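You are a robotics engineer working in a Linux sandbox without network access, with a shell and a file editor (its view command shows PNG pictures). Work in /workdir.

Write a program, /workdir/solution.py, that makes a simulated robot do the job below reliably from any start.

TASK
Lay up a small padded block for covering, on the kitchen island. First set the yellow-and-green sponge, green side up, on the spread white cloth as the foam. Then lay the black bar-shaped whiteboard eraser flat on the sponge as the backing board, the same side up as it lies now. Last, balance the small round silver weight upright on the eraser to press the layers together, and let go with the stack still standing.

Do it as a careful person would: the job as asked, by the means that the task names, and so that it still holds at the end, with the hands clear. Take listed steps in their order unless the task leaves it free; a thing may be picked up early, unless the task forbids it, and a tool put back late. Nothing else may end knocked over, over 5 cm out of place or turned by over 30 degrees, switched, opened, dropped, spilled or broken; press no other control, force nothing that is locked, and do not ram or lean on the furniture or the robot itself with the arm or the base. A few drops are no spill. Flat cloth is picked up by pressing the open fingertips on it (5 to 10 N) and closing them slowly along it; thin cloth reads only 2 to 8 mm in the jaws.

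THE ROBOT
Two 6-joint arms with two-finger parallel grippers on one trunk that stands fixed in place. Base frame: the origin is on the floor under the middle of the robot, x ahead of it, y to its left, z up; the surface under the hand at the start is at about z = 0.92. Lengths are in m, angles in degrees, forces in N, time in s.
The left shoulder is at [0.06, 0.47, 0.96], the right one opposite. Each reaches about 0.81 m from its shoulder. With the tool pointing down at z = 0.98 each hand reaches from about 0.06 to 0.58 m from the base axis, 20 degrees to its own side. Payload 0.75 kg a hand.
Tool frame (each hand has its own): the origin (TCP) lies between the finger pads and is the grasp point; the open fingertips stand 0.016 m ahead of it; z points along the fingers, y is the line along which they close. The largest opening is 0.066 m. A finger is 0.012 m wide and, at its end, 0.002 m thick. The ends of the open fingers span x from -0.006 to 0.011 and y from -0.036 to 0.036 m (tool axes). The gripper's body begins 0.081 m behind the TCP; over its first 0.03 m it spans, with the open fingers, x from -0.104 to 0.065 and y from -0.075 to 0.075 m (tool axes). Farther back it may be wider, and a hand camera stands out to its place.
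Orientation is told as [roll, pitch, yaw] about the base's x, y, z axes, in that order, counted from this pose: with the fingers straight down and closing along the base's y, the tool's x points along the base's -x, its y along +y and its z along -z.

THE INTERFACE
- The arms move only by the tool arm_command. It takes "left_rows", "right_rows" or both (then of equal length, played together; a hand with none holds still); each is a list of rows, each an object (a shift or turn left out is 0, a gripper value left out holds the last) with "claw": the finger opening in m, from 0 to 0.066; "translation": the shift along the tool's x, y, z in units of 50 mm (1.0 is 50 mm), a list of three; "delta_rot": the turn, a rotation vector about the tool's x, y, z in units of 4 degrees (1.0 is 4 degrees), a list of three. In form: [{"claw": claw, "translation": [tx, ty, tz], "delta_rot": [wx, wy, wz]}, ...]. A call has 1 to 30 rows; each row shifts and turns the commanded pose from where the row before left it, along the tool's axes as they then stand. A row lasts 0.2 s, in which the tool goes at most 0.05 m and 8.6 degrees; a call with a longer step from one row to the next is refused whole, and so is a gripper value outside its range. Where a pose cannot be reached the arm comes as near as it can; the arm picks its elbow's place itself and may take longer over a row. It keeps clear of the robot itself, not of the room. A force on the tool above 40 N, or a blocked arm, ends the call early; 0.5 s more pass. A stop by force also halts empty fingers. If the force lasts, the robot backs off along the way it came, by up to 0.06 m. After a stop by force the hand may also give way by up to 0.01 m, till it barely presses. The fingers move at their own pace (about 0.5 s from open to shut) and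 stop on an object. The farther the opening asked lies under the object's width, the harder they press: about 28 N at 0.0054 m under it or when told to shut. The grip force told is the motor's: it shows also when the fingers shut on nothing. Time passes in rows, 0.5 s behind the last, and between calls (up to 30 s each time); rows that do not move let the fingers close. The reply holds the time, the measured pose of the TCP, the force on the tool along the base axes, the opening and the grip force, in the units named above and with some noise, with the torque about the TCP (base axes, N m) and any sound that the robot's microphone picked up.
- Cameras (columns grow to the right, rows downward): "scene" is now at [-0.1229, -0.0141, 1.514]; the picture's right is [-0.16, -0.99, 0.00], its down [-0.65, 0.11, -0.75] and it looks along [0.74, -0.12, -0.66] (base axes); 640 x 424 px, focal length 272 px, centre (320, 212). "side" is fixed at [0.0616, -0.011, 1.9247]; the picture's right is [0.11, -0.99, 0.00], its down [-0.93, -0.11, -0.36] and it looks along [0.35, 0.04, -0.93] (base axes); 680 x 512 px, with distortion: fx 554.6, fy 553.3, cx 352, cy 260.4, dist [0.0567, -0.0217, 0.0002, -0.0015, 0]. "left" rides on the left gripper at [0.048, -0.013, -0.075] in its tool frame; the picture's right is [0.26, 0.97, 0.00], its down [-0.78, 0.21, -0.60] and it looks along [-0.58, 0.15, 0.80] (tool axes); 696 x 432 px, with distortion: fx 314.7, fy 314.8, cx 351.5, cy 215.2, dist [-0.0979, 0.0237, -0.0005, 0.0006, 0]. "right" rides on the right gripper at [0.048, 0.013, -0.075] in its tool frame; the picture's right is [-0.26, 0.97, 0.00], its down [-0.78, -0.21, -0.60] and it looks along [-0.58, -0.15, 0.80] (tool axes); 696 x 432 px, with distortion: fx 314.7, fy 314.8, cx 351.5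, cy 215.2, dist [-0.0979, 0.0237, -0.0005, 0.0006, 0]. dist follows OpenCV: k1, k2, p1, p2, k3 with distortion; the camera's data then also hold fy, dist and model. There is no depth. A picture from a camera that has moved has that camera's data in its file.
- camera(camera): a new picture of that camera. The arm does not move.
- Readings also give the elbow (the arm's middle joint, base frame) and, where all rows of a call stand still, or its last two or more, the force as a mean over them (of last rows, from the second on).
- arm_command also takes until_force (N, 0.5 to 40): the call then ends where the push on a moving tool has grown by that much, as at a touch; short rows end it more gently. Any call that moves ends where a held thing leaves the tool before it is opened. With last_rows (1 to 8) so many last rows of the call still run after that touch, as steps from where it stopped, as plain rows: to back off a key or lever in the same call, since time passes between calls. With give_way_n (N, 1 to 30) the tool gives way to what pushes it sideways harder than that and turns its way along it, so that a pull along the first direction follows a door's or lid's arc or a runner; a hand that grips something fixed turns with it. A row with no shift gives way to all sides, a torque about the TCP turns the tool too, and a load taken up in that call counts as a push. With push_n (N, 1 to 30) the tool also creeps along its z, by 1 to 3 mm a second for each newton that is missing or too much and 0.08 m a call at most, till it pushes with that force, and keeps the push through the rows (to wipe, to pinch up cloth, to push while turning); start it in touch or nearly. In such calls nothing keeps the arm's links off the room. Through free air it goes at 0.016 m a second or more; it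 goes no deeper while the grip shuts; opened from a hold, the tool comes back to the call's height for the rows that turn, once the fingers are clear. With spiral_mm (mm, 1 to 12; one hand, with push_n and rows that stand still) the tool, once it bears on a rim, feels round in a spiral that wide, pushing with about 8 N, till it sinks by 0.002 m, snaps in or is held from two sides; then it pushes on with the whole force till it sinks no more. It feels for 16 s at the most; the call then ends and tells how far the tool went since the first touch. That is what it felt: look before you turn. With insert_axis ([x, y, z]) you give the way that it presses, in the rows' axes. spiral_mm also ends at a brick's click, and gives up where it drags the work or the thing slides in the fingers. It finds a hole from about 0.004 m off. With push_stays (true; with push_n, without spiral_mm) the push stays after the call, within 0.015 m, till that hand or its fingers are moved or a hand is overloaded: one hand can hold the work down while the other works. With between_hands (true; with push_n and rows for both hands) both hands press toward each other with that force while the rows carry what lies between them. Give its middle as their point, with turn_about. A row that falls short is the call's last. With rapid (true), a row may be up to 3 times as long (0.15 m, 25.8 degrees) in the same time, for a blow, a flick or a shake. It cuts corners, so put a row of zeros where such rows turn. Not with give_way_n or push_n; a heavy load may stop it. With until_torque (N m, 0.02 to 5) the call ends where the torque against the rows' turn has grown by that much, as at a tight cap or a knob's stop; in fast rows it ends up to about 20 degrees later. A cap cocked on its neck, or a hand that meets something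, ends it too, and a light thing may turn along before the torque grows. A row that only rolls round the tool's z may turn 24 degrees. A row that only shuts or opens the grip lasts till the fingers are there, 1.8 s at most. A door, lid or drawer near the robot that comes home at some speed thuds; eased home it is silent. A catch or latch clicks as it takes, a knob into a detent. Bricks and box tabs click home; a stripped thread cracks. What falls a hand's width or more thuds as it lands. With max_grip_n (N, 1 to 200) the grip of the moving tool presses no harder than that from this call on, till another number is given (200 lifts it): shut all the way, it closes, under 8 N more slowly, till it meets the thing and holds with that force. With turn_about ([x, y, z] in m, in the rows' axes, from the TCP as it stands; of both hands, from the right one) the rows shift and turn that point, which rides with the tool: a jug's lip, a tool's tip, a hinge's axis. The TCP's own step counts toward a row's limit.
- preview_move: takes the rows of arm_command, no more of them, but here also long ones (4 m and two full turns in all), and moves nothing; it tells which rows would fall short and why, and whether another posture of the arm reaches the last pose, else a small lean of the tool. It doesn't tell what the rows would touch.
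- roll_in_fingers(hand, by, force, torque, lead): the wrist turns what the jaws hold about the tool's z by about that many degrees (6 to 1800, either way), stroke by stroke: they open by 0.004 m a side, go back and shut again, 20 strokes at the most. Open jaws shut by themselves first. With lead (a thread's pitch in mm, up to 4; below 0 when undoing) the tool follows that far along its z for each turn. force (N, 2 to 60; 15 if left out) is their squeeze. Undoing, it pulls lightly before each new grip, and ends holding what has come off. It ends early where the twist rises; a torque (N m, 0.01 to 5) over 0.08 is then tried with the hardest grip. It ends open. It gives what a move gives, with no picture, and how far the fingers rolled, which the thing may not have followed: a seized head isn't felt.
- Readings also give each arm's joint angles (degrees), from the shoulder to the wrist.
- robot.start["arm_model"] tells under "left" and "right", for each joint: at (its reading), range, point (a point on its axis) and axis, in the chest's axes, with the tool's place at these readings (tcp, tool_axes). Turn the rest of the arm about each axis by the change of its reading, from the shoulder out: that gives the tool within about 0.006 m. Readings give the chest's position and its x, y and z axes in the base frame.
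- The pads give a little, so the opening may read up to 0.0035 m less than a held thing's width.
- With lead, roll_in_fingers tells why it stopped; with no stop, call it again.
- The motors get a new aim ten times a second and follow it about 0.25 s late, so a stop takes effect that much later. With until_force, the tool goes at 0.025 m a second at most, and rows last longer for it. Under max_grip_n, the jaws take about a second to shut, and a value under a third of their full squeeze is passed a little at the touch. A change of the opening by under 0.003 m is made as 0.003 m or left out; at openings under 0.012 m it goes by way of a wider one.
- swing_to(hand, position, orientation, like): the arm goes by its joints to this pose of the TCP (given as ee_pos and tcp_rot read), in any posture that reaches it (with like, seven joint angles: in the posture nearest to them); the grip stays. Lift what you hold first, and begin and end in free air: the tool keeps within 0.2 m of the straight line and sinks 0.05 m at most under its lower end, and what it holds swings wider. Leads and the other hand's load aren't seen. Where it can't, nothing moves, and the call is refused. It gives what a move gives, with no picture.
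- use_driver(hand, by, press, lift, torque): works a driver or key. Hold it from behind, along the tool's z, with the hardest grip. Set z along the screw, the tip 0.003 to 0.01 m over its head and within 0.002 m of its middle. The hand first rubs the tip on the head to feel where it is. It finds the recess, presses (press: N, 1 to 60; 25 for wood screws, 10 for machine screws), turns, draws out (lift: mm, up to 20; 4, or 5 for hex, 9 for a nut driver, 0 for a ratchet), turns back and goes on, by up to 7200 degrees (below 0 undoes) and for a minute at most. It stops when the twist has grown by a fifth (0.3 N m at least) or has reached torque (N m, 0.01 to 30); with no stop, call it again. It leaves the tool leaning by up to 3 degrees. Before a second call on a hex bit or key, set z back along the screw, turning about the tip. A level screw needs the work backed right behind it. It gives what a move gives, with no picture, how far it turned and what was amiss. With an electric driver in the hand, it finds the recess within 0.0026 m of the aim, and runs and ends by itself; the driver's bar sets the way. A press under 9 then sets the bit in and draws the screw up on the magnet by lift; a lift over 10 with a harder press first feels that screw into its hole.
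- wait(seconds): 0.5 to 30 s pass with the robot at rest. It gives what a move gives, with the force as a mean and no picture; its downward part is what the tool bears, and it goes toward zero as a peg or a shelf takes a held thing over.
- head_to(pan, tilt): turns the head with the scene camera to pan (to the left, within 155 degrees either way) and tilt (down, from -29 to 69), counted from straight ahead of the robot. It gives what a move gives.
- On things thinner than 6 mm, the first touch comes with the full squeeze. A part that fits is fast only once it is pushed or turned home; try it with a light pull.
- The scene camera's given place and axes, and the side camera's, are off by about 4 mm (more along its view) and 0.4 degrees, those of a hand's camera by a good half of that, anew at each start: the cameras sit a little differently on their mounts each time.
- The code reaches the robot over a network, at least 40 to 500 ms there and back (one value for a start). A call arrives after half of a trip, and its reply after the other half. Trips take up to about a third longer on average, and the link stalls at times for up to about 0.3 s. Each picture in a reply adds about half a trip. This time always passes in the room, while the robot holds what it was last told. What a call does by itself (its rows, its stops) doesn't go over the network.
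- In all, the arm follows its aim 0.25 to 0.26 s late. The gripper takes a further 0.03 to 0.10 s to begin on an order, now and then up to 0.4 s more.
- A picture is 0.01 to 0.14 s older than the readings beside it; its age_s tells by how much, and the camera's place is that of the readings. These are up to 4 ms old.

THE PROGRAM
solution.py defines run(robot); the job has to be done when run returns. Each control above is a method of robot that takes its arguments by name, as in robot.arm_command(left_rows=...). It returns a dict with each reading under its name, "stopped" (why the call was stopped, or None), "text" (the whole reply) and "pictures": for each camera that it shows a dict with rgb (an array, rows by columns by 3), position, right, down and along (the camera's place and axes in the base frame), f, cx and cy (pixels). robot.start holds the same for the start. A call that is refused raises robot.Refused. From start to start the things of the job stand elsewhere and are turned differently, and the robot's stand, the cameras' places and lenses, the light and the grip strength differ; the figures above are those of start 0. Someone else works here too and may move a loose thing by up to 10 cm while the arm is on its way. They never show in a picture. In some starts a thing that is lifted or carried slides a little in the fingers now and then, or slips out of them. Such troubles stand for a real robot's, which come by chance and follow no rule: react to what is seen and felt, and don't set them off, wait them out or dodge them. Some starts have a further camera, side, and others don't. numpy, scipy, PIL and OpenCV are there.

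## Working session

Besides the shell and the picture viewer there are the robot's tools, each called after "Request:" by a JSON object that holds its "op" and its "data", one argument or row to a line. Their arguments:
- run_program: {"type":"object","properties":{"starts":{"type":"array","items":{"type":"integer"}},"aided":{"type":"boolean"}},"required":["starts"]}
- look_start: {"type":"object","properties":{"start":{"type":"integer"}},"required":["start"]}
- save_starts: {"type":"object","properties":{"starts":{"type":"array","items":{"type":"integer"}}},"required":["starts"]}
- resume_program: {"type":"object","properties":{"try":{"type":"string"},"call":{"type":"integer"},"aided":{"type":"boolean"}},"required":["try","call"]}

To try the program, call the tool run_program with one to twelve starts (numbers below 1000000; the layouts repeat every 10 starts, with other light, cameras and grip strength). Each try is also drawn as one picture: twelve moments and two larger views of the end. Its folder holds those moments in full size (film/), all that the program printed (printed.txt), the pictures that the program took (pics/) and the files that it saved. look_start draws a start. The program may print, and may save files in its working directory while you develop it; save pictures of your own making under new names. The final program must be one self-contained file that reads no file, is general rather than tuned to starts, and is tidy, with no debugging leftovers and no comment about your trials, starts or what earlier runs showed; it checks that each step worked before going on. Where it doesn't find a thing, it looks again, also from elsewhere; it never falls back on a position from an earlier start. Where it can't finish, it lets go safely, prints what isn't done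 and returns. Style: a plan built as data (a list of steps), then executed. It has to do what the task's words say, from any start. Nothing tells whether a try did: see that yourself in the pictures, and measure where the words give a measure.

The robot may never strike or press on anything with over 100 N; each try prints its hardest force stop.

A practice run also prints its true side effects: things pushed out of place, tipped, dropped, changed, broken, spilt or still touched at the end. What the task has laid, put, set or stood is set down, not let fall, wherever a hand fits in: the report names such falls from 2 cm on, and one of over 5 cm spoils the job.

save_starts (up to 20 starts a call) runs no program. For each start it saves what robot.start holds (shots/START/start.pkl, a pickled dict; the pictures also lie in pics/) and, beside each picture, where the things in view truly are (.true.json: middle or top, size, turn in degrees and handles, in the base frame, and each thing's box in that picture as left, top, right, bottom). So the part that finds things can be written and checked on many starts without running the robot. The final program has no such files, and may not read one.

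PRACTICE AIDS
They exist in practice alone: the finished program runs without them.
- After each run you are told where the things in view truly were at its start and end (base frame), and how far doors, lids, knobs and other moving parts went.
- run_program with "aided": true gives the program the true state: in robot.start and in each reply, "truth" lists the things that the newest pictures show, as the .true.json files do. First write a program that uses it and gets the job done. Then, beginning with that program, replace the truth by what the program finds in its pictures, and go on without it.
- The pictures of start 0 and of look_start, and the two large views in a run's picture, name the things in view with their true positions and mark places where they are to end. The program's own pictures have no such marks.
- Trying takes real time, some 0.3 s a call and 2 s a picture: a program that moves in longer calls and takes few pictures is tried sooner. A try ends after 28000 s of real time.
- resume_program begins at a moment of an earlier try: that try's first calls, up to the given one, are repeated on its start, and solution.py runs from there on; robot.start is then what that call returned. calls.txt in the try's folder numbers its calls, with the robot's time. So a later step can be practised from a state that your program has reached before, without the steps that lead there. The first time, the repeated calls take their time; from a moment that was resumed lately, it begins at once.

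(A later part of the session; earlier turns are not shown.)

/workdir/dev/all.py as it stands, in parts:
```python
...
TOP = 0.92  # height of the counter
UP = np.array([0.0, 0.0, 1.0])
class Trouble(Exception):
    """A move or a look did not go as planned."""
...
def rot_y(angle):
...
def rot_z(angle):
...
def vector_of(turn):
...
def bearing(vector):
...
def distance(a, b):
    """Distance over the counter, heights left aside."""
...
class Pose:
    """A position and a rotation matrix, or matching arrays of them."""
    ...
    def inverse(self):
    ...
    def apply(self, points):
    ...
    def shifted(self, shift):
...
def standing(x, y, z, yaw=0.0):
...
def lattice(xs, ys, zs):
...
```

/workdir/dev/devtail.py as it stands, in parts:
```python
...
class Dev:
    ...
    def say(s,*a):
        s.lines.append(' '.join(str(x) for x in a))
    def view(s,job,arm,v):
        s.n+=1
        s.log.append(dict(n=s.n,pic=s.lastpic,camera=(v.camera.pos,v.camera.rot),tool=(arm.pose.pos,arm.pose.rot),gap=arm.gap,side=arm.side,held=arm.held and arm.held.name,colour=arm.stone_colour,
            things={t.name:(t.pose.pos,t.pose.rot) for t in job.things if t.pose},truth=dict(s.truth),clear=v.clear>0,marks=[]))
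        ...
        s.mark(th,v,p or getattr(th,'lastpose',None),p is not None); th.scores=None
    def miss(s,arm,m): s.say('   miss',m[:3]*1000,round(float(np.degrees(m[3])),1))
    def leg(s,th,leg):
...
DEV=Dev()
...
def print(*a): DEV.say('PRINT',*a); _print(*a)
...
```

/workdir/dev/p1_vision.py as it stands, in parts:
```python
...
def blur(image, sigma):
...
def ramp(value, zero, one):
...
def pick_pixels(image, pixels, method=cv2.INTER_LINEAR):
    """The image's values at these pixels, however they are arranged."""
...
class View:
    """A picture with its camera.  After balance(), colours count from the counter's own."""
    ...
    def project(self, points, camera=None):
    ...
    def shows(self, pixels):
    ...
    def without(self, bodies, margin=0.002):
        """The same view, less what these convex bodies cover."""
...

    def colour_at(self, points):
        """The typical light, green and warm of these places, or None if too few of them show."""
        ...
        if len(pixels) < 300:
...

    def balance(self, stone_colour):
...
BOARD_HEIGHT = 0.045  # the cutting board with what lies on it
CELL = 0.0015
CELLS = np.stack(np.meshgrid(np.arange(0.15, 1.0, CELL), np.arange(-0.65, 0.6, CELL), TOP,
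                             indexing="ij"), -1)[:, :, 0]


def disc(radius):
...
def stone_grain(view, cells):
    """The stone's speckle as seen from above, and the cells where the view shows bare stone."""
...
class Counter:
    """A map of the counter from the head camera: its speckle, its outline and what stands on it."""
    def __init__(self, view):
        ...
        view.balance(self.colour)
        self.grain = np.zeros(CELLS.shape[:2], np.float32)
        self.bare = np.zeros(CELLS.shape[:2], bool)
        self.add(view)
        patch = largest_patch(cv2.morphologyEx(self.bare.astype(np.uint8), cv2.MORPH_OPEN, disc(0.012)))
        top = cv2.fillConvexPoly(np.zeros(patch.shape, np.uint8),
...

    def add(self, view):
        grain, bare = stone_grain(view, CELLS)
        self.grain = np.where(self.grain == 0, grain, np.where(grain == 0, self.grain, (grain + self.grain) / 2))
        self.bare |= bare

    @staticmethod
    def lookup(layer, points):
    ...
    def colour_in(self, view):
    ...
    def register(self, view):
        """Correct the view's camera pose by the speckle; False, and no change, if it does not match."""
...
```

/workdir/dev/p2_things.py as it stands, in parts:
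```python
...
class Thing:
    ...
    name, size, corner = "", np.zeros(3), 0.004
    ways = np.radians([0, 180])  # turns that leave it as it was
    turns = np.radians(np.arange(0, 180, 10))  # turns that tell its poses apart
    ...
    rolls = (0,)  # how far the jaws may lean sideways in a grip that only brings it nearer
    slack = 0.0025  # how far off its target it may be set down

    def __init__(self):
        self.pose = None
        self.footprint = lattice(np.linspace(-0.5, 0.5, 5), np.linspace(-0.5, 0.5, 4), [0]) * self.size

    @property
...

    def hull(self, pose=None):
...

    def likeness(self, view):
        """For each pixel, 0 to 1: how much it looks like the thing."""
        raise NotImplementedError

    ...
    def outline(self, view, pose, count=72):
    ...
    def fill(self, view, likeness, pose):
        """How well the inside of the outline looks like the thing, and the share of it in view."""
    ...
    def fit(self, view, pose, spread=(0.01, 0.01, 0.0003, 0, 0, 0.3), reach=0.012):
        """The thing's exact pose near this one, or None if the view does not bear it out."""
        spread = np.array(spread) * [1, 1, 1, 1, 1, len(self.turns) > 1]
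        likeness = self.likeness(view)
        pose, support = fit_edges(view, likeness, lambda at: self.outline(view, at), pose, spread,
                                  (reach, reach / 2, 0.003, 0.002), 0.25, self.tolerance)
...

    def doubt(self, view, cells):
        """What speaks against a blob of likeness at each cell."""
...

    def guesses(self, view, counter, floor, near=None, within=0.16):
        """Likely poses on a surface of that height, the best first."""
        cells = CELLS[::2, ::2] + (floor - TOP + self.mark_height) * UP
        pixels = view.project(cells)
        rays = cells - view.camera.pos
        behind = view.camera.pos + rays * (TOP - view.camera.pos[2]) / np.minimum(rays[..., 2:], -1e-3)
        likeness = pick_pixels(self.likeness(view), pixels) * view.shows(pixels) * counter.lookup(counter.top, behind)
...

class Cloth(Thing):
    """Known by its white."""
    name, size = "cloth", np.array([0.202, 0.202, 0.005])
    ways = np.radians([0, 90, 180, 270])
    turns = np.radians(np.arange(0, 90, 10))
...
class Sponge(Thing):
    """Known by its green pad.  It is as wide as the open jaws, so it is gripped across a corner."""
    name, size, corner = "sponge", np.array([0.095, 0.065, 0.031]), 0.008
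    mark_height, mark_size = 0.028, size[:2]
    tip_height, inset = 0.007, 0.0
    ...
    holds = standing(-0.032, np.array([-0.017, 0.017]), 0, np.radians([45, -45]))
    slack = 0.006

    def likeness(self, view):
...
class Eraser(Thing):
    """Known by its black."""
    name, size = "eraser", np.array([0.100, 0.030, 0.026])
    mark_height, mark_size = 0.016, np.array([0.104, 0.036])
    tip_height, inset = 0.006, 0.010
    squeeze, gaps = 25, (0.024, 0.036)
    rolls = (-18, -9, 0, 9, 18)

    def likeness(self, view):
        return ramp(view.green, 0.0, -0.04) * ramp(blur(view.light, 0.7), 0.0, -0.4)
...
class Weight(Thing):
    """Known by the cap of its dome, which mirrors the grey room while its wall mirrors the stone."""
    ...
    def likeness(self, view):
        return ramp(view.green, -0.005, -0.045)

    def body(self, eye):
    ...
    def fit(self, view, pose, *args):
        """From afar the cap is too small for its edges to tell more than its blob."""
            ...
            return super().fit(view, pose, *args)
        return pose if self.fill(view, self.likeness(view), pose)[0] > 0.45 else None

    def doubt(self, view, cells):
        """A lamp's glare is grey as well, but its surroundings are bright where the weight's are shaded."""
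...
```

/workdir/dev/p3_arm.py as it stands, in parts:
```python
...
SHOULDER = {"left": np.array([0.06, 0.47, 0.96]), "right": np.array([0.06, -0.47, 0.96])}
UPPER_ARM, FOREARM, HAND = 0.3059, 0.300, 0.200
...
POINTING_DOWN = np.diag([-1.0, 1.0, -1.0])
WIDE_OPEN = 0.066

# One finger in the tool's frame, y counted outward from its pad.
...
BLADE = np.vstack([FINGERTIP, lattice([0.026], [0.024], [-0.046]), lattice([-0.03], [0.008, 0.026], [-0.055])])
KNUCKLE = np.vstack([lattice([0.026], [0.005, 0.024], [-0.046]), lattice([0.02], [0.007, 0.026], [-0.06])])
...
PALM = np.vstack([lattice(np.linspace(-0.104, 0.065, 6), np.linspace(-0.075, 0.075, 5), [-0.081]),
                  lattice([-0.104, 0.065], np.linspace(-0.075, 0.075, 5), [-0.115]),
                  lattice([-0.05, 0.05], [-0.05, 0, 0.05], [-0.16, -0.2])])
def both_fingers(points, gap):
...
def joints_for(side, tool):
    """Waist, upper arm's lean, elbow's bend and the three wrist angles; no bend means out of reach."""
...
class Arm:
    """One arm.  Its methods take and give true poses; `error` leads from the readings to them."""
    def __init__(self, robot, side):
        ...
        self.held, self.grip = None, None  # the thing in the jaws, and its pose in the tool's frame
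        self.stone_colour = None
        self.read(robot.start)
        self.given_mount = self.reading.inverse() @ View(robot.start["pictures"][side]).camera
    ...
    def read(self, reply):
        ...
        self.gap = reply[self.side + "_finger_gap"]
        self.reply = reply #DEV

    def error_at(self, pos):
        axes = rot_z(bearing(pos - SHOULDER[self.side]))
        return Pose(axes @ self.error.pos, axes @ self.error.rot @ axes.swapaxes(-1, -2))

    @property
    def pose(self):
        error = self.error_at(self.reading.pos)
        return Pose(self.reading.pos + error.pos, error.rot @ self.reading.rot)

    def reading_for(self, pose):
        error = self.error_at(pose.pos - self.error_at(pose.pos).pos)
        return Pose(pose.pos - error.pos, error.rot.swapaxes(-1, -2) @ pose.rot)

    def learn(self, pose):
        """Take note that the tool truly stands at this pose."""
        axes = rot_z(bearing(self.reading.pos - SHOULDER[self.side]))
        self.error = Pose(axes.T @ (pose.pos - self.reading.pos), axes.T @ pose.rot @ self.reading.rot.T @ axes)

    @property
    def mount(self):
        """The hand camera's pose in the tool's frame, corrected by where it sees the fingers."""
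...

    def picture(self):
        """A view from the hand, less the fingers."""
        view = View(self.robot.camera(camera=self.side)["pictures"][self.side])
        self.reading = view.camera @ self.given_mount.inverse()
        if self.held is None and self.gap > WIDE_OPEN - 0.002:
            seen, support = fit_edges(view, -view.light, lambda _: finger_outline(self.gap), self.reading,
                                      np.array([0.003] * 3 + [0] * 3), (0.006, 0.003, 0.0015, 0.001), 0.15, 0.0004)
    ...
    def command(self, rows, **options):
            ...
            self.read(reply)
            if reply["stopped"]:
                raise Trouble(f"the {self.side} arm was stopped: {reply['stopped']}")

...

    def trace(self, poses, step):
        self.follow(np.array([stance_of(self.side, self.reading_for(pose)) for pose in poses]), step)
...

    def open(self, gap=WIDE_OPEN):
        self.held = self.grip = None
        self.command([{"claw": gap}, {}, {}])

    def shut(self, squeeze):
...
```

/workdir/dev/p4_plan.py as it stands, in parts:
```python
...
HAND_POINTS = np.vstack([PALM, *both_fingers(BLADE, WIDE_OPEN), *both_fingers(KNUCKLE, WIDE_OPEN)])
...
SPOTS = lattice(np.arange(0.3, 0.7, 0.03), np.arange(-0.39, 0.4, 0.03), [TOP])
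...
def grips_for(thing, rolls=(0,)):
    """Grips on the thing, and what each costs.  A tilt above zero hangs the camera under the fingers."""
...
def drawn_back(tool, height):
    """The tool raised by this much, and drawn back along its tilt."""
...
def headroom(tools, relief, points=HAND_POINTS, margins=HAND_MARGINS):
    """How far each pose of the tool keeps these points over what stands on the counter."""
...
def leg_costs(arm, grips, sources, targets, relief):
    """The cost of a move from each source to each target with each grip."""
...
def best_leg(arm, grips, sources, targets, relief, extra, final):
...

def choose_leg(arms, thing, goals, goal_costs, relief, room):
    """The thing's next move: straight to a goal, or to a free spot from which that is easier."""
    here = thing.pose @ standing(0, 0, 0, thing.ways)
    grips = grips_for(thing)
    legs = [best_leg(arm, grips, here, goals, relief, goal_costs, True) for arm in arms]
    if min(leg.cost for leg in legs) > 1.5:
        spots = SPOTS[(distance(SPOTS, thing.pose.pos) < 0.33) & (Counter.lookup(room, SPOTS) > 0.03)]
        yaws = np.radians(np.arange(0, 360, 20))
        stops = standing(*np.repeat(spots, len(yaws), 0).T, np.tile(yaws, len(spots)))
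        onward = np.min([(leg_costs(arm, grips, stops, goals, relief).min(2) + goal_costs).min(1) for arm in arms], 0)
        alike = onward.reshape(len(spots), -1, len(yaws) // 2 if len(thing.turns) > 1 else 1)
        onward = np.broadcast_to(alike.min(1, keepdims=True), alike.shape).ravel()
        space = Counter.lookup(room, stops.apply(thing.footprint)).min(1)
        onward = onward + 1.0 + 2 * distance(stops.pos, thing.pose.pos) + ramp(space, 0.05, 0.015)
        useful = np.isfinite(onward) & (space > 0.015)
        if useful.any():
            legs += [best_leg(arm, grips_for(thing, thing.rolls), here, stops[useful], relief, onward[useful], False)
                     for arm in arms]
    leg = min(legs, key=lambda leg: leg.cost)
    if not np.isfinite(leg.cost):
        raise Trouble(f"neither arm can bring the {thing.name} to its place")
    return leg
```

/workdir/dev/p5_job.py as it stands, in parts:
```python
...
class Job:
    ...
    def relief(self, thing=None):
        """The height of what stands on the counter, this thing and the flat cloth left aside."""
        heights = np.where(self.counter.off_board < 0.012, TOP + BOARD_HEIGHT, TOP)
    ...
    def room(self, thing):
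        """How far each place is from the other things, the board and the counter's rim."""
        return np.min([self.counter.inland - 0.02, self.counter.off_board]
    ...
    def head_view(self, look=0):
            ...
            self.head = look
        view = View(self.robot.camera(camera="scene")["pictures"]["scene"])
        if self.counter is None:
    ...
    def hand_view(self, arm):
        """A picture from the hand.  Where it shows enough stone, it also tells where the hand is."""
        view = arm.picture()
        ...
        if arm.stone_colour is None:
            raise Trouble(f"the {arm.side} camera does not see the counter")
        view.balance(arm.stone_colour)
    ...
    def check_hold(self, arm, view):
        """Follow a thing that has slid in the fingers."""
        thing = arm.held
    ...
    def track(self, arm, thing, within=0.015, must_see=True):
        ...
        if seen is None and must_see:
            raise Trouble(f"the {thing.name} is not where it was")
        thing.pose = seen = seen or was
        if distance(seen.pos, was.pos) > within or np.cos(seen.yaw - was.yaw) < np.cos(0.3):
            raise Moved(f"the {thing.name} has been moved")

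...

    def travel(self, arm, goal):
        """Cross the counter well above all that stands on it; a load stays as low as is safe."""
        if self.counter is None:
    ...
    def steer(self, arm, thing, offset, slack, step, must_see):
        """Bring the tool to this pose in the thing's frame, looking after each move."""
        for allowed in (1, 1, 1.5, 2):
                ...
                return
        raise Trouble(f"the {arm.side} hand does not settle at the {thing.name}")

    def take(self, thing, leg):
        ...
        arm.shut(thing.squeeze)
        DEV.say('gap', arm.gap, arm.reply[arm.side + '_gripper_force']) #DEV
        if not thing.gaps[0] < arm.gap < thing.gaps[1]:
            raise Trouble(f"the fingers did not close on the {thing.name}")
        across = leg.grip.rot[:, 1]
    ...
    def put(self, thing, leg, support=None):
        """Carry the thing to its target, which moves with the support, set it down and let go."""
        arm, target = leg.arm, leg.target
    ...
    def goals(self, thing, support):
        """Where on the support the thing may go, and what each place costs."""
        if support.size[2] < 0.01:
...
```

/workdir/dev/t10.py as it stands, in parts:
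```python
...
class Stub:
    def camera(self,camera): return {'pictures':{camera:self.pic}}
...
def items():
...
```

View /workdir/pics/m0.png

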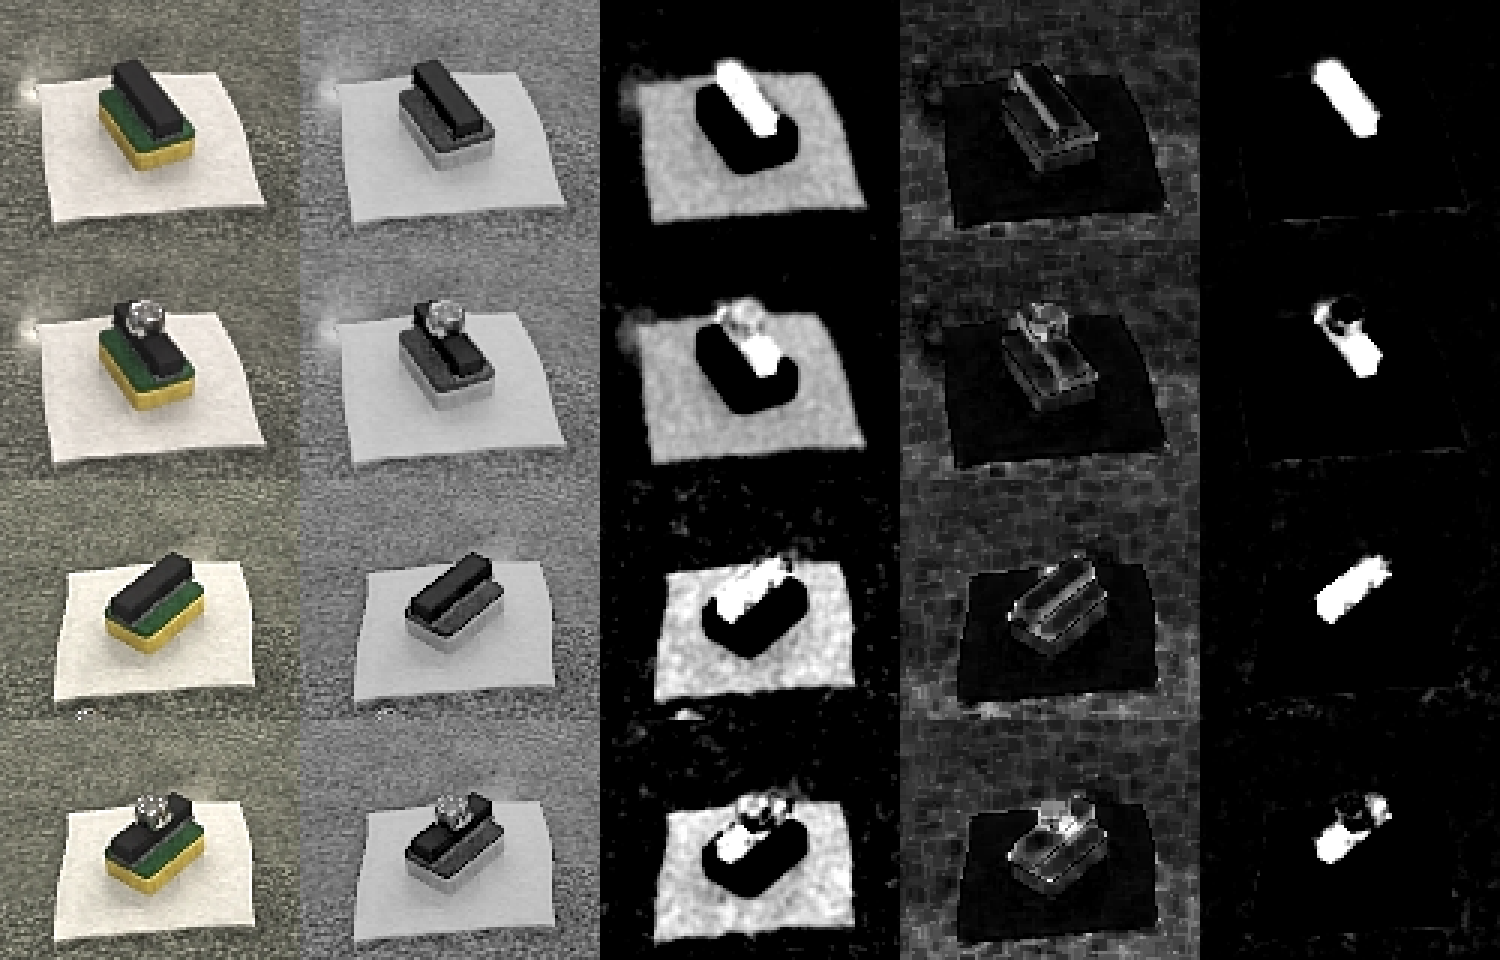

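```bash
cd /workdir; python - <<'E'
import re
def sub(path, old, new, count=1):
    s=open(path).read(); assert s.count(old)>=1, (path, old); open(path,'w').write(s.replace(old,new) if count==0 else s.replace(old,new,count))

# ---- vision
sub('dev/p1_vision.py','''    def colour_at(self, points):''','''    def hiding(self, mask):
        """The same view, less the larger patches of this mask."""
        view = copy.copy(self)
        patches = cv2.morphologyEx(mask.astype(np.uint8), cv2.MORPH_OPEN, np.ones((5, 5), np.uint8))
        view.clear = self.clear * (cv2.dilate(patches, np.ones((3, 3), np.uint8)) == 0)
        return view

    def colour_at(self, points):''')
sub('dev/p1_vision.py','''        self.grain = np.zeros(CELLS.shape[:2], np.float32)
        self.bare = np.zeros(CELLS.shape[:2], bool)
        self.add(view)
''','''        self.grain, self.bare = stone_grain(view, CELLS)
''')
sub('dev/p1_vision.py','''        grain, bare = stone_grain(view, CELLS)
        self.grain = np.where(self.grain == 0, grain, np.where(grain == 0, self.grain, (grain + self.grain) / 2))
        self.bare |= bare
''','''        """Fill in the stone that was covered so far."""
        grain, bare = stone_grain(view, CELLS)
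        self.grain = np.where(self.grain == 0, grain, self.grain)
        self.bare |= bare & self.top
''')
sub('dev/p1_vision.py','''                             indexing="ij"), -1)[:, :, 0]
''','''                             indexing="ij"), -1)[:, :, 0]
PLACES = CELLS[::2, ::2]  # the coarser grid on which things are sought
''')

# ---- things
p='dev/p2_things.py'
sub(p,'def likeness(self, view):','def likeness(self, view, floor=TOP):',0)
sub(p,'''"""For each pixel, 0 to 1: how much it looks like the thing."""''','''"""For each pixel, 0 to 1: how much it looks like the thing resting at that height."""''')
sub(p,'''        likeness = self.likeness(view)
        pose, support''','''        likeness = self.likeness(view, pose.pos[2])
        pose, support''')
sub(p,'''    slack = 0.0025  # how far off its target it may be set down
''','''    slack = 0.0025  # how far off its target it may be set down
    margin = 0.0  # how far inside the rim of the layer under it its middle has to be
''')
sub(p,'''        self.pose = None
        self.footprint''','''        self.pose = None
        self.ruled_out = []  # places where a close look did not find it
        self.footprint''')
s=open(p).read()
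a=s.index('    def guesses(self'); b=s.index('class Cloth')
s=s[:a]+'''    def guesses(self, view, counter, floor, allowed):
        """Likely poses at that height and at the allowed places, the best first."""
        cells = PLACES + (floor - TOP + self.mark_height) * UP
        pixels = view.project(cells)
        rays = cells - view.camera.pos
        behind = view.camera.pos + rays * (TOP - view.camera.pos[2]) / np.minimum(rays[..., 2:], -1e-3)
        likeness = pick_pixels(self.likeness(view, floor), pixels)
        likeness *= view.shows(pixels) & counter.lookup(counter.top, behind)
        half = int(np.linalg.norm(self.mark_size) / (4 * CELL)) + 6
        x, y = np.mgrid[-half:half + 1, -half:half + 1] * 2 * CELL
        scores = []
        for turn in self.turns:
            along, across = np.cos(turn) * x + np.sin(turn) * y, np.cos(turn) * y - np.sin(turn) * x
            beyond = np.maximum(np.abs(along) - self.mark_size[0] / 2, np.abs(across) - self.mark_size[1] / 2)
            inside, around = beyond < 0, (beyond > 0.007) & (beyond < 0.017)
            scores.append(cv2.filter2D(likeness, -1, np.float32(inside / inside.sum() - around / around.sum())))
        best = np.max(scores, 0) - self.doubt(view, cells, floor)
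        best *= (counter.lookup(counter.inland, cells) > 0.008) & (cells[..., 0] < 0.85)
        peaks = np.argwhere((best == ndimage.maximum_filter(best, 15)) & (best > 0.15) & allowed)
        peaks = peaks[np.argsort(-best[tuple(peaks.T)])[:4]]
        self.scores=[round(float(best[i,j]),2) for i,j in peaks] #DEV
        return [standing(*cells[i, j, :2], floor, self.turns[np.argmax([s[i, j] for s in scores])]) for i, j in peaks]


'''+s[b:]
s=s.replace('def doubt(self, view, cells):','def doubt(self, view, cells, floor):')
s=s.replace('''    slack = 0.006
''','''    slack, margin = 0.006, 0.05
''')
s=s.replace('''    rolls = (-18, -9, 0, 9, 18)
''','''    rolls = (-18, -9, 0, 9, 18)
    margin = 0.016
''')
s=s.replace('''        return ramp(view.green, -0.005, -0.045)
''','''        grey = ramp(view.green, -0.005, -0.045)
        if floor < TOP + 0.003:
            return grey
        light = blur(view.light, 1.0)
        white = np.median(light[(light > 0.35) & (grey > 0.3)])
        return ramp(view.green, 0.0, -0.025) * ramp(light, -0.65, -0.4) * ramp(light, white - 0.12, white - 0.27)
''')
s=s.replace('self.fill(view, self.likeness(view), pose)[0] > 0.45 else None','self.fill(view, self.likeness(view, pose.pos[2]), pose)[0] > 0.45 else None')
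s=s.replace('''        return pose if self.fill(view, self.likeness(view, pose.pos[2])''','''        self.last=round(float(self.fill(view, self.likeness(view, pose.pos[2]), pose)[0]),2); self.lastpose=pose #DEV
        return pose if self.fill(view, self.likeness(view, pose.pos[2])''')
s=s.replace('''        pixels = view.project(cells)
        light = pick_pixels(view.light, pixels)
''','''        if floor > TOP + 0.003:
            return 0.0
        light = pick_pixels(view.light, view.project(cells))
''')
open(p,'w').write(s)

# ---- arm
p='dev/p3_arm.py'
s=open(p).read()
a=s.index('    def trace(self'); b=s.index('    def travel(self')
s=s[:a]+s[b:]
s=s.replace('''WIDE_OPEN = 0.066
''','''WIDE_OPEN, EMPTY = 0.066, 0.006  # the jaws' widest opening, and one under which they hold nothing
''')
s=s.replace('''            if reply["stopped"]:
''','''            if self.held and (self.gap < EMPTY or "left the tool" in (reply["stopped"] or "")):
                lost, self.held = self.held, None
                lost.pose = None
                raise Trouble(f"the {lost.name} has slipped out of the fingers")
            if reply["stopped"]:
''')
s=s.replace('''    def picture(self):''','''    def bodies(self):
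        """Convex bodies that cover the fingers, the palm and the forearm."""
        waist, lean = joints_for(self.side, self.reading)[:2]
        elbow = SHOULDER[self.side] + UPPER_ARM * (rot_z(waist) @ rot_y(lean))[:, 2]
        joint = lattice(*[[-0.045, 0.045]] * 3)
        hand = both_fingers(np.vstack([BLADE, KNUCKLE]), self.gap) + [np.vstack([PALM, *both_fingers(KNUCKLE, self.gap)])]
        return [self.pose.apply(part) for part in hand] + [np.vstack([self.pose.apply(-HAND * UP) + joint, elbow + joint])]

    def picture(self):''')
s=s.replace('''        self.held = self.grip = None
        self.command([{"claw": gap}, {}, {}])''','''        self.held = None
        self.command([{"claw": WIDE_OPEN}, {}, {}])''').replace('def open(self, gap=WIDE_OPEN):','def open(self):')
open(p,'w').write(s)

# ---- planner
p='dev/p4_plan.py'
s=open(p).read()
a=s.index('def choose_leg')
s=s[:a]+'''def choose_leg(arms, thing, goals, goal_costs, relief, room):
    """The thing's next move: straight to a goal, or to a free spot from which that is easier.

    With no goals it is only set aside.  A thing in the jaws keeps its arm and grip.
    """
    holder = next((arm for arm in arms if arm.held is thing), None)
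    here = thing.pose @ standing(0, 0, 0, [0] if holder else thing.ways)

    def best(targets, costs, final):
        grips = (holder.grip.inverse()[None], 0) if holder else grips_for(thing, (0,) if final else thing.rolls)
        return [best_leg(arm, grips, here, targets, relief, costs, final) for arm in ([holder] if holder else arms)]

    legs = best(goals, goal_costs, True) if goals else []
    if all(leg.cost > (4.0 if holder else 1.5) for leg in legs):
        spots = SPOTS[(distance(SPOTS, thing.pose.pos) < 0.33) & (Counter.lookup(room, SPOTS) > 0.03)]
        yaws = np.radians(np.arange(0, 360, 20))
        stops = standing(*np.repeat(spots, len(yaws), 0).T, np.tile(yaws, len(spots)))
        if goals:
            onward = [(leg_costs(arm, grips_for(thing), stops, goals, relief).min(2) + goal_costs).min(1) for arm in arms]
            alike = np.min(onward, 0).reshape(len(spots), -1, len(yaws) // 2 if len(thing.turns) > 1 else 1)
            onward = np.broadcast_to(alike.min(1, keepdims=True), alike.shape).ravel()
        space = Counter.lookup(room, stops.apply(thing.footprint)).min(1)
        costs = (onward if goals else 0) + 1.0 + 2 * distance(stops.pos, thing.pose.pos) + ramp(space, 0.05, 0.015)
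        useful = np.isfinite(costs) & (space > 0.015)
        if useful.any():
            legs += best(stops[useful], costs[useful], False)
    if not any(np.isfinite(leg.cost) for leg in legs):
        raise Trouble(f"neither arm can bring the {thing.name} to its place")
    return min(legs, key=lambda leg: leg.cost)

'''
open(p,'w').write(s)
E
cat > dev/p5_scene.py <<'E'

# ------------------------------------------------------------------ what is where

class Scene:
    """What is known of the counter and the things, and the looks that keep it up to date."""
    HEAD_LOOKS = ((0, 42), (14, 36), (-14, 48))  # pan and tilt

    def __init__(self, robot, arms, things):
        self.robot, self.arms, self.things = robot, arms, things
        self.counter = None
        self.head_look = None

    def held(self, thing):
        return any(arm.held is thing for arm in self.arms)

    def others(self, thing):
        return [other for other in self.things if other is not thing and other.pose]

    def floor_under(self, thing, points):
        """The height at which the thing would rest with its middle at each of these points."""
        heights = np.full(points.shape[:-1], TOP)
        for layer in self.things[:self.things.index(thing)]:
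            if layer.pose and not self.held(layer):
                heights = np.maximum(heights, layer.top * (layer.beyond(points) < 0))
        return heights

    def rests_on(self, thing, support, margin=0.0):
        return bool(thing.pose and support.pose and not self.held(thing)
                    and abs(thing.pose.pos[2] - support.top) < 0.006 and support.beyond(thing.pose.pos) < -margin)

    def relief(self, thing=None):
        """The height of what stands on the counter, this thing and the flat cloth left aside."""
        heights = np.where(self.counter.off_board < 0.012, TOP + BOARD_HEIGHT, TOP)
        for other in self.others(thing):
            if not other.flat:
                heights = np.where(other.beyond(CELLS) < 0.012, np.maximum(heights, other.top), heights)
        return heights

    def room(self, thing):
        """How far each place is from the other things, the board and the counter's rim."""
        return np.min([self.counter.inland - 0.02, self.counter.off_board]
                      + [other.beyond(CELLS) for other in self.others(thing)], 0)

    def head_view(self, look=0):
        """A picture from the head, less the arms.  The first one maps the counter."""
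        if self.head_look != look:
            self.robot.head_to(pan=self.HEAD_LOOKS[look][0], tilt=self.HEAD_LOOKS[look][1])
            self.head_look = look
        view = View(self.robot.camera(camera="scene")["pictures"]["scene"])
        if self.counter is None:
            self.counter = Counter(view)
            DEV.head(self, view) #DEV
            return view
        view.balance(self.counter.colour)
        view = view.without([body for arm in self.arms if not arm.parked for body in arm.bodies()], 0.004)
        if look == 0 and all(arm.parked for arm in self.arms):
            self.counter.add(view)
        DEV.head(self, view) #DEV
        return view

    def hand_view(self, arm):
        """A picture from the hand.  Where it shows enough stone, it also tells where the hand is."""
        view = arm.picture()
        stone = view.without([thing.hull() for thing in self.others(None)], 0.003)
        arm.stone_colour = self.counter.colour_in(stone) or arm.stone_colour
        if arm.stone_colour is None:
            raise Trouble(f"the {arm.side} camera does not see the counter")
        view.balance(arm.stone_colour)
        if self.counter.register(stone):
            view.camera = stone.camera
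            arm.learn(view.camera @ arm.mount.inverse())
            view.quality = stone.quality #DEV
        DEV.view(self, arm, view) #DEV
        if arm.held:
            self.check_hold(arm, view)
        return view

    @staticmethod
    def check_hold(arm, view):
        """Follow a thing that has slid in the fingers."""
        thing = arm.held
        seen = thing.fit(view, thing.pose, (0.004, 0.0005, 0.003, 0.01, 0.1, 0.01), 0.008)
        DEV.held(arm, thing, view, seen) #DEV
        if seen and thing.name == "eraser":
            arm.hold(thing, arm.pose.inverse() @ seen)

    def unhidden(self, view, thing, floor):
        """The view less the other things that stand higher than this floor."""
        view = view.without([other.hull() for other in self.others(thing) if other.top > floor + 0.003])
        for layer in self.things[self.things.index(thing) + 1:]:
            if layer.plain:
                view = view.hiding(layer.likeness(view) > 0.6)
        return view

    def confirm(self, thing, view):
        """The thing's exact pose, if the view shows it about where it was."""
        floor = self.floor_under(thing, thing.pose.pos)
        pose = thing.fit(self.unhidden(view, thing, floor), standing(*thing.pose.pos[:2], floor, thing.pose.yaw))
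        DEV.found('confirm', thing, view, pose) #DEV
        return pose

    def search(self, thing, view, allowed):
        """The thing's pose at one of the allowed places, on whatever it would rest on there."""
        floors = self.floor_under(thing, PLACES)
        for floor in np.unique(floors[allowed])[::-1]:
            rest = self.unhidden(view, thing, floor)
            for guess in thing.guesses(rest, self.counter, floor, allowed & ndimage.maximum_filter(floors == floor, 5)):
                pose = thing.fit(rest, guess)
                DEV.found('search', thing, view, pose) #DEV
                if pose and abs(self.floor_under(thing, pose.pos) - floor) < 0.008:
                    alike = pose @ standing(0, 0, 0, thing.ways)
                    return alike[np.cos(alike.yaw - (thing.pose or pose).yaw).argmax()]
        return None

    def track(self, arm, thing, within, must_see):
        """Measure the thing anew from the hand; it has to be about where the move was planned for."""
        view, was = self.hand_view(arm), thing.pose
        seen = self.confirm(thing, view) or self.search(thing, view, distance(PLACES, was.pos) < 0.12)
        if seen is None and must_see:
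            thing.ruled_out.append(was.pos)
            thing.pose = None
            raise Trouble(f"the {thing.name} is not where it was")
        thing.pose = seen = seen or was
        if np.linalg.norm(seen.pos - was.pos) > within or np.cos(seen.yaw - was.yaw) < np.cos(0.3):
            raise Trouble(f"the {thing.name} has been moved")

    def look_round(self):
        """Update all things from the head, turning it while one is missing; returns those not seen."""
        missing = [thing for thing in self.things if not self.held(thing)]
        for look in range(len(self.HEAD_LOOKS)):
            view = self.head_view(look)
            for thing in list(missing):
                allowed = np.all([distance(PLACES, place) > 0.02 for place in thing.ruled_out + [np.zeros(3)]], 0)
                seen = (thing.pose and self.confirm(thing, view)) or self.search(thing, view, allowed)
                if seen:
                    missing.remove(thing)
                    if not thing.pose or np.linalg.norm(seen.pos - thing.pose.pos) > 0.012:
                        thing.pose = seen
            if not missing:
                break
        return missing
E
rm dev/p5_job.py; cat > dev/p6_job.py <<'E'


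# ------------------------------------------------------------------ the job

@dataclass(frozen=True)
class Step:
    words: str
    thing: str
    support: str


PLAN = [
    Step("set the sponge, green side up, on the cloth", thing="sponge", support="cloth"),
    Step("lay the eraser flat on the sponge", thing="eraser", support="sponge"),
    Step("balance the weight upright on the eraser", thing="weight", support="eraser"),
]
MOST_MOVES = 20


class Job:
    LOOKOUTS = ((0.32, 0.28), (0.3, 0.08), (0.5, 0.1), (0.52, 0.3))  # ahead, and to the arm's own side

    def __init__(self, robot):
        self.arms = [Arm(robot, side) for side in SHOULDER]
        self.things = {thing.name: thing for thing in (Cloth(), Sponge(), Eraser(), Weight())}
        self.scene = Scene(robot, self.arms, list(self.things.values()))
        self.origin = None  # the tool's pose just after it lifted its load

    def is_done(self, step):
        thing = self.things[step.thing]
        return self.scene.rests_on(thing, self.things[step.support], thing.margin)

    # ---- getting about

    def travel(self, arm, goal):
        """Cross the counter well above all that stands on it; a load stays as low as is safe."""
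        if self.scene.counter is None:
            return arm.move(goal, 0.03)
        relief = self.scene.relief(arm.held)
        if arm.held:
            points = np.vstack([HAND_POINTS, arm.grip.apply(arm.held.footprint)])
            arm.travel(goal, lambda tools: headroom(tools, np.maximum(relief, TOP + 0.015), points, 0.02), 0.02)
        else:
            arm.travel(goal, lambda tools: headroom(tools, np.maximum(relief, TOP + 0.03), HAND_POINTS, 0.03), 0.03)

    def withdraw(self, arm):
        """Get the hand out of the way: back to where it took its load, or open and parked."""
        if arm.held is None and EMPTY < arm.gap < WIDE_OPEN - 0.004:
            arm.open()
        if arm.among_things:
            arm.among_things = False
            arm.move(drawn_back(arm.pose, 0.03 if arm.held else 0.06))
        if arm.held:
            self.travel(arm, self.origin.shifted(0.02 * UP))
        elif not arm.parked:
            self.travel(arm, arm.rest)
        if arm.held is None and arm.gap < WIDE_OPEN - 0.004:
            arm.open()

    def survey(self):
        """With the hands out of the way, find all things: from the head, or else from the hands."""
        for arm in self.arms:
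            self.withdraw(arm)
        missing = self.scene.look_round()
        for arm in self.arms:
            if missing and not any(other.held for other in self.arms):
                missing = self.scout(arm, missing)
        for thing in missing:
            thing.pose, thing.ruled_out = None, []

    def scout(self, arm, missing):
        """Look over the arm's side of the counter from the hand; returns the things still not seen."""
        for ahead, aside in self.LOOKOUTS:
            place = np.array([ahead, aside * np.sign(SHOULDER[arm.side][1]), TOP + 0.16])
            self.travel(arm, Pose(place, rot_z(bearing(place - SHOULDER[arm.side])) @ POINTING_DOWN))
            view = self.scene.hand_view(arm)
            found = {thing: self.scene.search(thing, view, distance(PLACES, place) < 0.25) for thing in missing}
            for thing, pose in found.items():
                thing.pose = pose or thing.pose
            missing = [thing for thing in missing if found[thing] is None]
            if not missing:
                break
        self.withdraw(arm)
        return missing

    # ---- taking and putting

    def steer(self, arm, thing, offset, slack, step, must_see):
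        """Bring the tool to this pose in the thing's frame, looking after each move."""
        for allowed in (1, 1, 1.5, 2):
            arm.move(thing.pose @ offset, step)
            self.scene.track(arm, thing, 0.015, must_see)
            now = thing.pose.inverse() @ arm.pose
            miss = np.append(now.pos - offset.pos, np.linalg.norm(vector_of(now.rot @ offset.rot.T)))
            DEV.miss(arm, miss) #DEV
            if (np.abs(miss) < allowed * np.array([*slack, 0.04])).all():
                return
        raise Trouble(f"the {arm.side} hand does not settle at the {thing.name}")

    def take(self, thing, leg):
        """Close in on the thing, grip it and lift it."""
        arm, thing.pose = leg.arm, leg.source
        self.travel(arm, thing.pose @ drawn_back(leg.grip, 0.065))
        self.scene.track(arm, thing, 0.025, True)
        arm.among_things = True
        above = drawn_back(leg.grip, thing.size[2] - thing.tip_height + 0.008)
        self.steer(arm, thing, above, (0.005, 0.005, 0.008), 0.008, True)
        self.steer(arm, thing, leg.grip, (0.003, 0.003, 0.0025), 0.005, False)
        offset = (thing.pose.inverse() @ arm.pose).pos - leg.grip.pos
        arm.shut(thing.squeeze)
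        DEV.say('gap', arm.gap, arm.reply[arm.side + '_gripper_force']) #DEV
        if not thing.gaps[0] < arm.gap < thing.gaps[1]:
            raise Trouble(f"the fingers did not close on the {thing.name}")
        across = leg.grip.rot[:, 1]
        arm.hold(thing, leg.grip.shifted(offset - across * (across @ offset)).inverse())
        self.origin = drawn_back(arm.pose, 0.03)
        arm.move(self.origin)
        arm.among_things = False
        self.scene.hand_view(arm)

    def follow_support(self, support, view):
        """Measure the layer that the load is to go on; from the head, if the hand does not see it."""
        seen = self.scene.confirm(support, view)
        if seen is None:
            seen = self.scene.confirm(support, self.scene.head_view())
            if seen is None or distance(seen.pos, support.pose.pos) > 0.012:
                raise Trouble(f"the {support.name} is not where it was")
        else:
            support.pose = seen

    def put(self, thing, leg, support):
        """Carry the thing to its target, which moves with the support, set it down and let go."""
        arm = leg.arm
        seat = support and support.pose.inverse() @ leg.target

        def look():
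            """The target as it is now, and how far the thing is off it."""
            view = self.scene.hand_view(arm)
            if support:
                self.follow_support(support, view)
            place = support.pose @ seat if support else leg.target
            DEV.miss(arm, np.append((place.inverse() @ thing.pose).pos, 0)) #DEV
            return place, distance(thing.pose.pos, place.pos)

        self.travel(arm, leg.target @ drawn_back(arm.grip.inverse(), 0.03))
        arm.among_things = True
        target, _ = look()
        for height, slack in ((0.012, 1), (0.01, 1), (0.008, 1.5)):
            arm.move(target.shifted(height * UP) @ arm.grip.inverse())
            target, miss = look()
            if miss < slack * thing.slack:
                break
        for _ in range(2):
            arm.move(target.shifted(-0.003 * UP) @ arm.grip.inverse(), 0.003)
            if thing.pose.pos[2] < target.pos[2] + 0.003:
                break
        target, miss = look()
        if support and miss > 3 * thing.slack:
            raise Trouble(f"the {thing.name} has come down off the middle of the {support.name}")
        thing.pose = standing(*thing.pose.pos[:2], target.pos[2], thing.pose.yaw)
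        thing.ruled_out = []
        arm.open()
        self.scene.confirm(thing, self.scene.hand_view(arm)) #DEV
        arm.move(drawn_back(arm.pose, 0.05))
        arm.among_things = False
        thing.pose = self.scene.confirm(thing, self.scene.hand_view(arm)) or thing.pose

    # ---- one move toward a step

    @staticmethod
    def goals(thing, support):
        """Where on the support the thing may go, and what each place costs."""
        if support.flat:
            shoulder = min(SHOULDER.values(), key=lambda shoulder: distance(shoulder, support.pose.pos))
            yaw, turns = bearing(support.pose.pos - shoulder), np.radians([-30, -15, 0, 15, 30])
        else:
            yaw, turns = support.pose.yaw, np.radians([0] if len(thing.turns) > 1 else [-30, -15, 0, 15, 30])
        yaws = yaw + np.append(turns, turns + np.pi)
        return standing(*support.pose.pos[:2], support.top, yaws), np.tile(turns ** 2, 2)

    def in_the_way(self, thing, support):
        """The uppermost later layer that lies on the thing or where it is to go."""
        later = self.scene.things[self.scene.things.index(thing) + 1:]
        on_it = [other for other in later if other.pose and thing.beyond(other.pose.pos) < 0]
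        at_goal = [other for other in later if other.pose and other.beyond(support.pose.pos) < 0.055]
        return max(on_it + at_goal, key=lambda other: other.top, default=None)

    def move(self, thing, support=None):
        """Move the thing once: onto the support, nearer to it, or without one just aside."""
        goals, costs = self.goals(thing, support) if support else (None, None)
        leg = choose_leg(self.arms, thing, goals, costs, self.scene.relief(thing), self.scene.room(thing))
        DEV.leg(thing, leg) #DEV
        if leg.arm.held is None:
            self.take(thing, leg)
        self.put(thing, leg, support if leg.final and not support.flat else None)

    def advance(self, step):
        """Make the next move that the step needs."""
        thing, support = self.things[step.thing], self.things[step.support]
        load = next((arm.held for arm in self.arms if arm.held), None)
        if not thing.pose or not support.pose:
            if load:
                return self.move(load)
            raise Trouble(f"the {(support if thing.pose else thing).name} is nowhere to be seen")
        obstacle = self.in_the_way(thing, support)
        mover = load or obstacle or thing
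        self.move(mover, support if mover is thing and obstacle is None else None)

    def let_go(self):
        """Set down what a hand still holds, and park both."""
        for arm in self.arms:
            if arm.held:
                self.withdraw(arm)
                self.move(arm.held)
            self.withdraw(arm)


def run(robot):
    job, left = Job(robot), PLAN
    setbacks = (Trouble, robot.Refused, ValueError, RuntimeError)
    for moves in range(MOST_MOVES + 1):
        try:
            job.survey()
            left = list(itertools.dropwhile(job.is_done, PLAN))
            if not left:
                print("Done: the stack stands, and the hands are clear.")
                return
            if moves < MOST_MOVES:
                job.advance(left[0])
        except setbacks as setback:
            print(f"Looking again: {setback}")
            if not isinstance(setback, Trouble): DEV.say(traceback.format_exc()) #DEV
    try:
        job.let_go()
    except setbacks as setback:
        print(f"Could not clear the hands: {setback}")
    print("Not done: " + "; ".join(step.words for step in left))
E
python - <<'E'
def sub(path, old, new):
    s=open(path).read(); assert s.count(old)>=1, (path, old); open(path,'w').write(s.replace(old,new,1))
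p='/workdir/dev/p3_arm.py'
sub(p,'''        self.stone_colour = None
''','''        self.among_things = False  # low enough to have to rise before going anywhere
        self.stone_colour = None
''')
sub(p,'''        self.reply = reply #DEV
''','''        self.reply = reply #DEV
        self.carry_along()

    def hold(self, thing, grip):
        self.held, self.grip = thing, grip
        self.carry_along()

    def carry_along(self):
        if self.held:
            self.held.pose = self.pose @ self.grip

    @property
    def parked(self):
        return np.linalg.norm(self.pose.pos - self.rest.pos) < 0.05
''')
sub(p,'''axes.T @ pose.rot @ self.reading.rot.T @ axes)
''','''axes.T @ pose.rot @ self.reading.rot.T @ axes)
        self.carry_along()
''')
sub(p,'''        self.reading = view.camera @ self.given_mount.inverse()
''','''        self.reading = view.camera @ self.given_mount.inverse()
        self.carry_along()
''')
p='/workdir/dev/p2_things.py'
sub(p,'''    ways = np.radians([0, 180])''','''    flat, plain = False, False  # too thin to be in the way; of one colour that nothing else has
    ways = np.radians([0, 180])''')
sub(p,'''    ways = np.radians([0, 90, 180, 270])''','''    flat = True
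    ways = np.radians([0, 90, 180, 270])''')
sub(p,'''    mark_height, mark_size = 0.028, size[:2]''','''    plain = True
    mark_height, mark_size = 0.028, size[:2]''')
sub(p,'''    mark_height, mark_size = 0.016, np''','''    plain = True
    mark_height, mark_size = 0.016, np''')
s=open('/workdir/dev/devtail.py').read()
a=s.index('    def view(s'); b=s.index('    def miss(s')
s=s[:a]+'''    def entry(s,sc,v,**k):
        s.n+=1
        s.log.append(dict(n=s.n,pic=s.lastpic,camera=(v.camera.pos,v.camera.rot),things={t.name:(t.pose.pos,t.pose.rot) for t in sc.things if t.pose},truth=dict(s.truth),clear=np.packbits(v.clear>0),marks=[],**k))
    def head(s,sc,v):
        s.entry(sc,v,side='head',colour=sc.counter.colour); s.say(f'#{s.n} head',sc.head_look)
    def view(s,sc,arm,v):
        s.entry(sc,v,tool=(arm.pose.pos,arm.pose.rot),gap=arm.gap,side=arm.side,held=arm.held and arm.held.name,colour=arm.stone_colour)
        s.say(f'#{s.n} {arm.side} reg',getattr(v,'quality',None),'err',arm.error.pos*1000,np.degrees(vector_of(arm.error.rot)),'bend',round(np.degrees(joints_for(arm.side,arm.reading)[2])),'gap',arm.gap)
    def mark(s,th,v,p,ok):
        if s.log and p is not None: s.log[-1]['marks'].append((v.project(p.apply(th.outline(v,p)[0])),ok))
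    def held(s,arm,th,v,seen):
        s.say('   held',th.name,getattr(th,'last',None),seen and f'{(th.pose.inverse()@seen).pos*1000} {np.degrees(vector_of(th.pose.rot.T@seen.rot))}')
        s.mark(th,v,seen or th.lastpose,seen is not None)
    def found(s,how,th,v,p):
        t=s.truth.get({'cloth':'dish cloth','eraser':'whiteboard eraser','weight':'napkin weight'}.get(th.name,th.name))
        s.say('  ',how,th.name,getattr(th,'last',None),p and f'{p.pos*1000} {np.degrees(p.yaw):.0f}','dt',p and t and (p.pos-t['centre'])[:2]*1000, getattr(th,'scores','') if how=='search' else '')
        s.mark(th,v,p or getattr(th,'lastpose',None),p is not None)
'''+s[b:]
open('/workdir/dev/devtail.py','w').write(s)
E
dev/build.sh dev; python -c "import solution"; cat dev/t7.py | head -40
```

```text
import sys,pickle,json,glob,time; sys.path.insert(0,'/workdir/dev')
from all import *
from mont import mont
np.set_printoptions(precision=1,suppress=True,linewidth=200)
NAMES={'sponge':'sponge','eraser':'whiteboard eraser','weight':'napkin weight'}
def scenes():
    for f in sorted(glob.glob('/workdir/runs/008_*/log.pkl')):
        d=pickle.load(open(f,'rb'))
        for p in d['pics']: yield f.split('start')[1][:2],p,d['truth']
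    for s in (0,2,4,9):
        log,T=pickle.load(open(f'/workdir/runs/005_start{s}/log.pkl','rb'))
        yield s,log[0]['pic'],T
if __name__=='__main__':
  ims=[]
  for s,pic,T in scenes():
    v=View(pic); C=Counter(v); line=f'{s}'
    for th in (Sponge(),Eraser(),Weight()):
        p=th.search(v,C,TOP); t=T[NAMES[th.name]]
        line+=f' | {th.name[0]} {th.scores[:2]} '
        if p is None: line+=f'NONE {getattr(th,"last","")}'
        else: line+=f'{(p.pos-t["centre"])[:2]*1000} {th.last[:2]}'
    u=v.project(np.array(t['centre'])).round().astype(int)
    ims.append(cv2.resize(pic['rgb'][u[1]-16:u[1]+16,u[0]-16:u[0]+16],None,fx=5,fy=5,interpolation=cv2.INTER_NEAREST))
    c=find_cloth(v,C)
    line+=' | c '+('NONE' if c is None else f'{(c[0].pos-T["dish cloth"]["centre"])[:2]*1000} {c[1]*1000}')
    print(line.replace('np.float64',''))
  mont(ims,8,'/workdir/pics/m0.png')
```

```bash
cd /workdir; cat > dev/ts.py <<'E'
"""offline survey test: fresh (no prior) and sequential, on the head pictures of runs"""
import sys,glob,pickle,time,numpy as np; sys.path.insert(0,'/workdir')
import solution as S
from solution import *
print=S._print
NAMES={'cloth':'dish cloth','sponge':'sponge','eraser':'whiteboard eraser','weight':'napkin weight'}
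class Fake:
    def head_to(s,**k): pass
    def camera(s,camera): S.DEV.lastpic=s.pic; return {'pictures':{'scene':s.pic}}
def survey(pics,fresh=True):
    r=Fake(); sc=Scene(r,[],[Cloth(),Sponge(),Eraser(),Weight()]); sc.HEAD_LOOKS=sc.HEAD_LOOKS[:1]
    for pic,T in pics:
        r.pic=pic; S.DEV.truth=T
        if fresh:
            for t in sc.things: t.pose=None
        t0=time.time(); miss=sc.look_round(); line=''
        for t in sc.things:
            tr=T.get(NAMES[t.name]); 
            if t in miss: line+=f' | {t.name[0]} MISSING {getattr(t,"last","")}'
            elif tr: d=(t.pose.pos+[0,0,t.size[2]/2]-tr['centre'])*1000; line+=f' | {t.name[0]} {d.round().astype(int)} {t.last}'
            else: line+=f' | {t.name[0]} {(t.pose.pos*1000).round()} {t.last}'
        yield line
if __name__=='__main__':
    for run in sorted(sum([glob.glob('/workdir/runs/'+g) for g in sys.argv[2:]],[])):
        log=pickle.load(open(run+'/log.pkl','rb'))
        for l in survey([(e['pic'],e['truth']) for e in log if e['side']=='head'],sys.argv[1]=='fresh'): print(run[-7:],l)
E
time python dev/ts.py fresh '020_*'; python dev/ts.py seq '020_*9'
```

```text
_start5  | c [ 3 -1 -1] (0.83, 1.0, 1.0) | s [ 2  0 -1] (1.0, 0.99, 1.0) | e [-2  1  0] (0.97, 0.97, 1.0) | w [-1  0  0] 0.83
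_start5  | c [ 5 -1 -1] (0.75, 0.73, 0.74) | s [ 2  1 -2] (0.97, 0.96, 1.0) | e [-1  1  0] (0.97, 0.97, 1.0) | w [-4  0  0] 0.67
_start5  | c [ 5 -1 -1] (0.74, 0.62, 0.83) | s [ 3  3 -1] (0.76, 0.82, 0.3) | e [ 6 -1 -1] (0.6, 0.82, 1.0) | w [-4  0  0] 0.67
_start5  | c MISSING (0.19, 0.39, 0.9) | s MISSING (0.21, 0.35, 0.87) | e MISSING (0.49, 0.87, 1.0) | w [ 74  14 -62] 0.83
_start7  | c [10  8 -1] (0.89, 1.0, 1.0) | s [ 9  6 -1] (1.0, 0.99, 1.0) | e [4 7 0] (1.0, 0.98, 1.0) | w [1 9 0] 0.7
_start7  | c [11  8 -1] (0.89, 0.79, 0.74) | s [ 9  8 -2] (1.0, 0.99, 1.0) | e [4 7 0] (1.0, 0.99, 1.0) | w [1 9 0] 0.73
_start7  | c [10  8 -1] (0.87, 0.74, 0.82) | s [10  6 -1] (0.9, 0.91, 0.33) | e [12  9 -1] (0.72, 0.85, 1.0) | w [1 9 0] 0.73
_start7  | c [10  8 -1] (0.82, 0.74, 0.82) | s [ 9  6 -1] (0.65, 0.68, 0.44) | e MISSING (0.43, 0.76, 1.0) | w [ 26   5 -27] 0.88
_start9  | c [ 6 -4 -1] (0.93, 1.0, 1.0) | s [ 5 -3 -1] (1.0, 1.0, 1.0) | e [ 1 -3  0] (1.0, 0.99, 1.0) | w [-2 -3  0] 0.94
_start9  | c [ 8 -4 -1] (0.86, 0.82, 0.73) | s [ 5 -3 -2] (1.0, 0.99, 1.0) | e [ 0 -3  0] (0.99, 0.99, 1.0) | w [-2 -3  0] 0.91
_start9  | c [ 8 -3 -1] (0.84, 0.76, 0.53) | s [ 6 -2 -2] (1.0, 0.98, 1.0) | e [ 4 -2  0] (0.96, 0.97, 0.88) | w [-2 -3  0] 0.94
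_start9  | c [ 6 -4 -1] (0.93, 1.0, 1.0) | s [ 5 -3 -1] (1.0, 1.0, 1.0) | e [ 1 -3  0] (1.0, 0.99, 1.0) | w [-2 -3  0] 0.94
_start9  | c [ 6 -4 -1] (0.86, 0.82, 0.73) | s [ 5 -3 -2] (1.0, 0.99, 1.0) | e [ 1 -3  0] (0.99, 0.99, 1.0) | w [-2 -3  0] 0.91
_start9  | c [ 8 -4 -1] (0.85, 0.81, 0.4) | s [ 6 -2 -2] (1.0, 0.98, 1.0) | e [ 4 -2  0] (0.96, 0.97, 0.88) | w [-2 -3  0] 0.94
real	0m9.192s
user	0m9.545s
sys	0m0.249s
```

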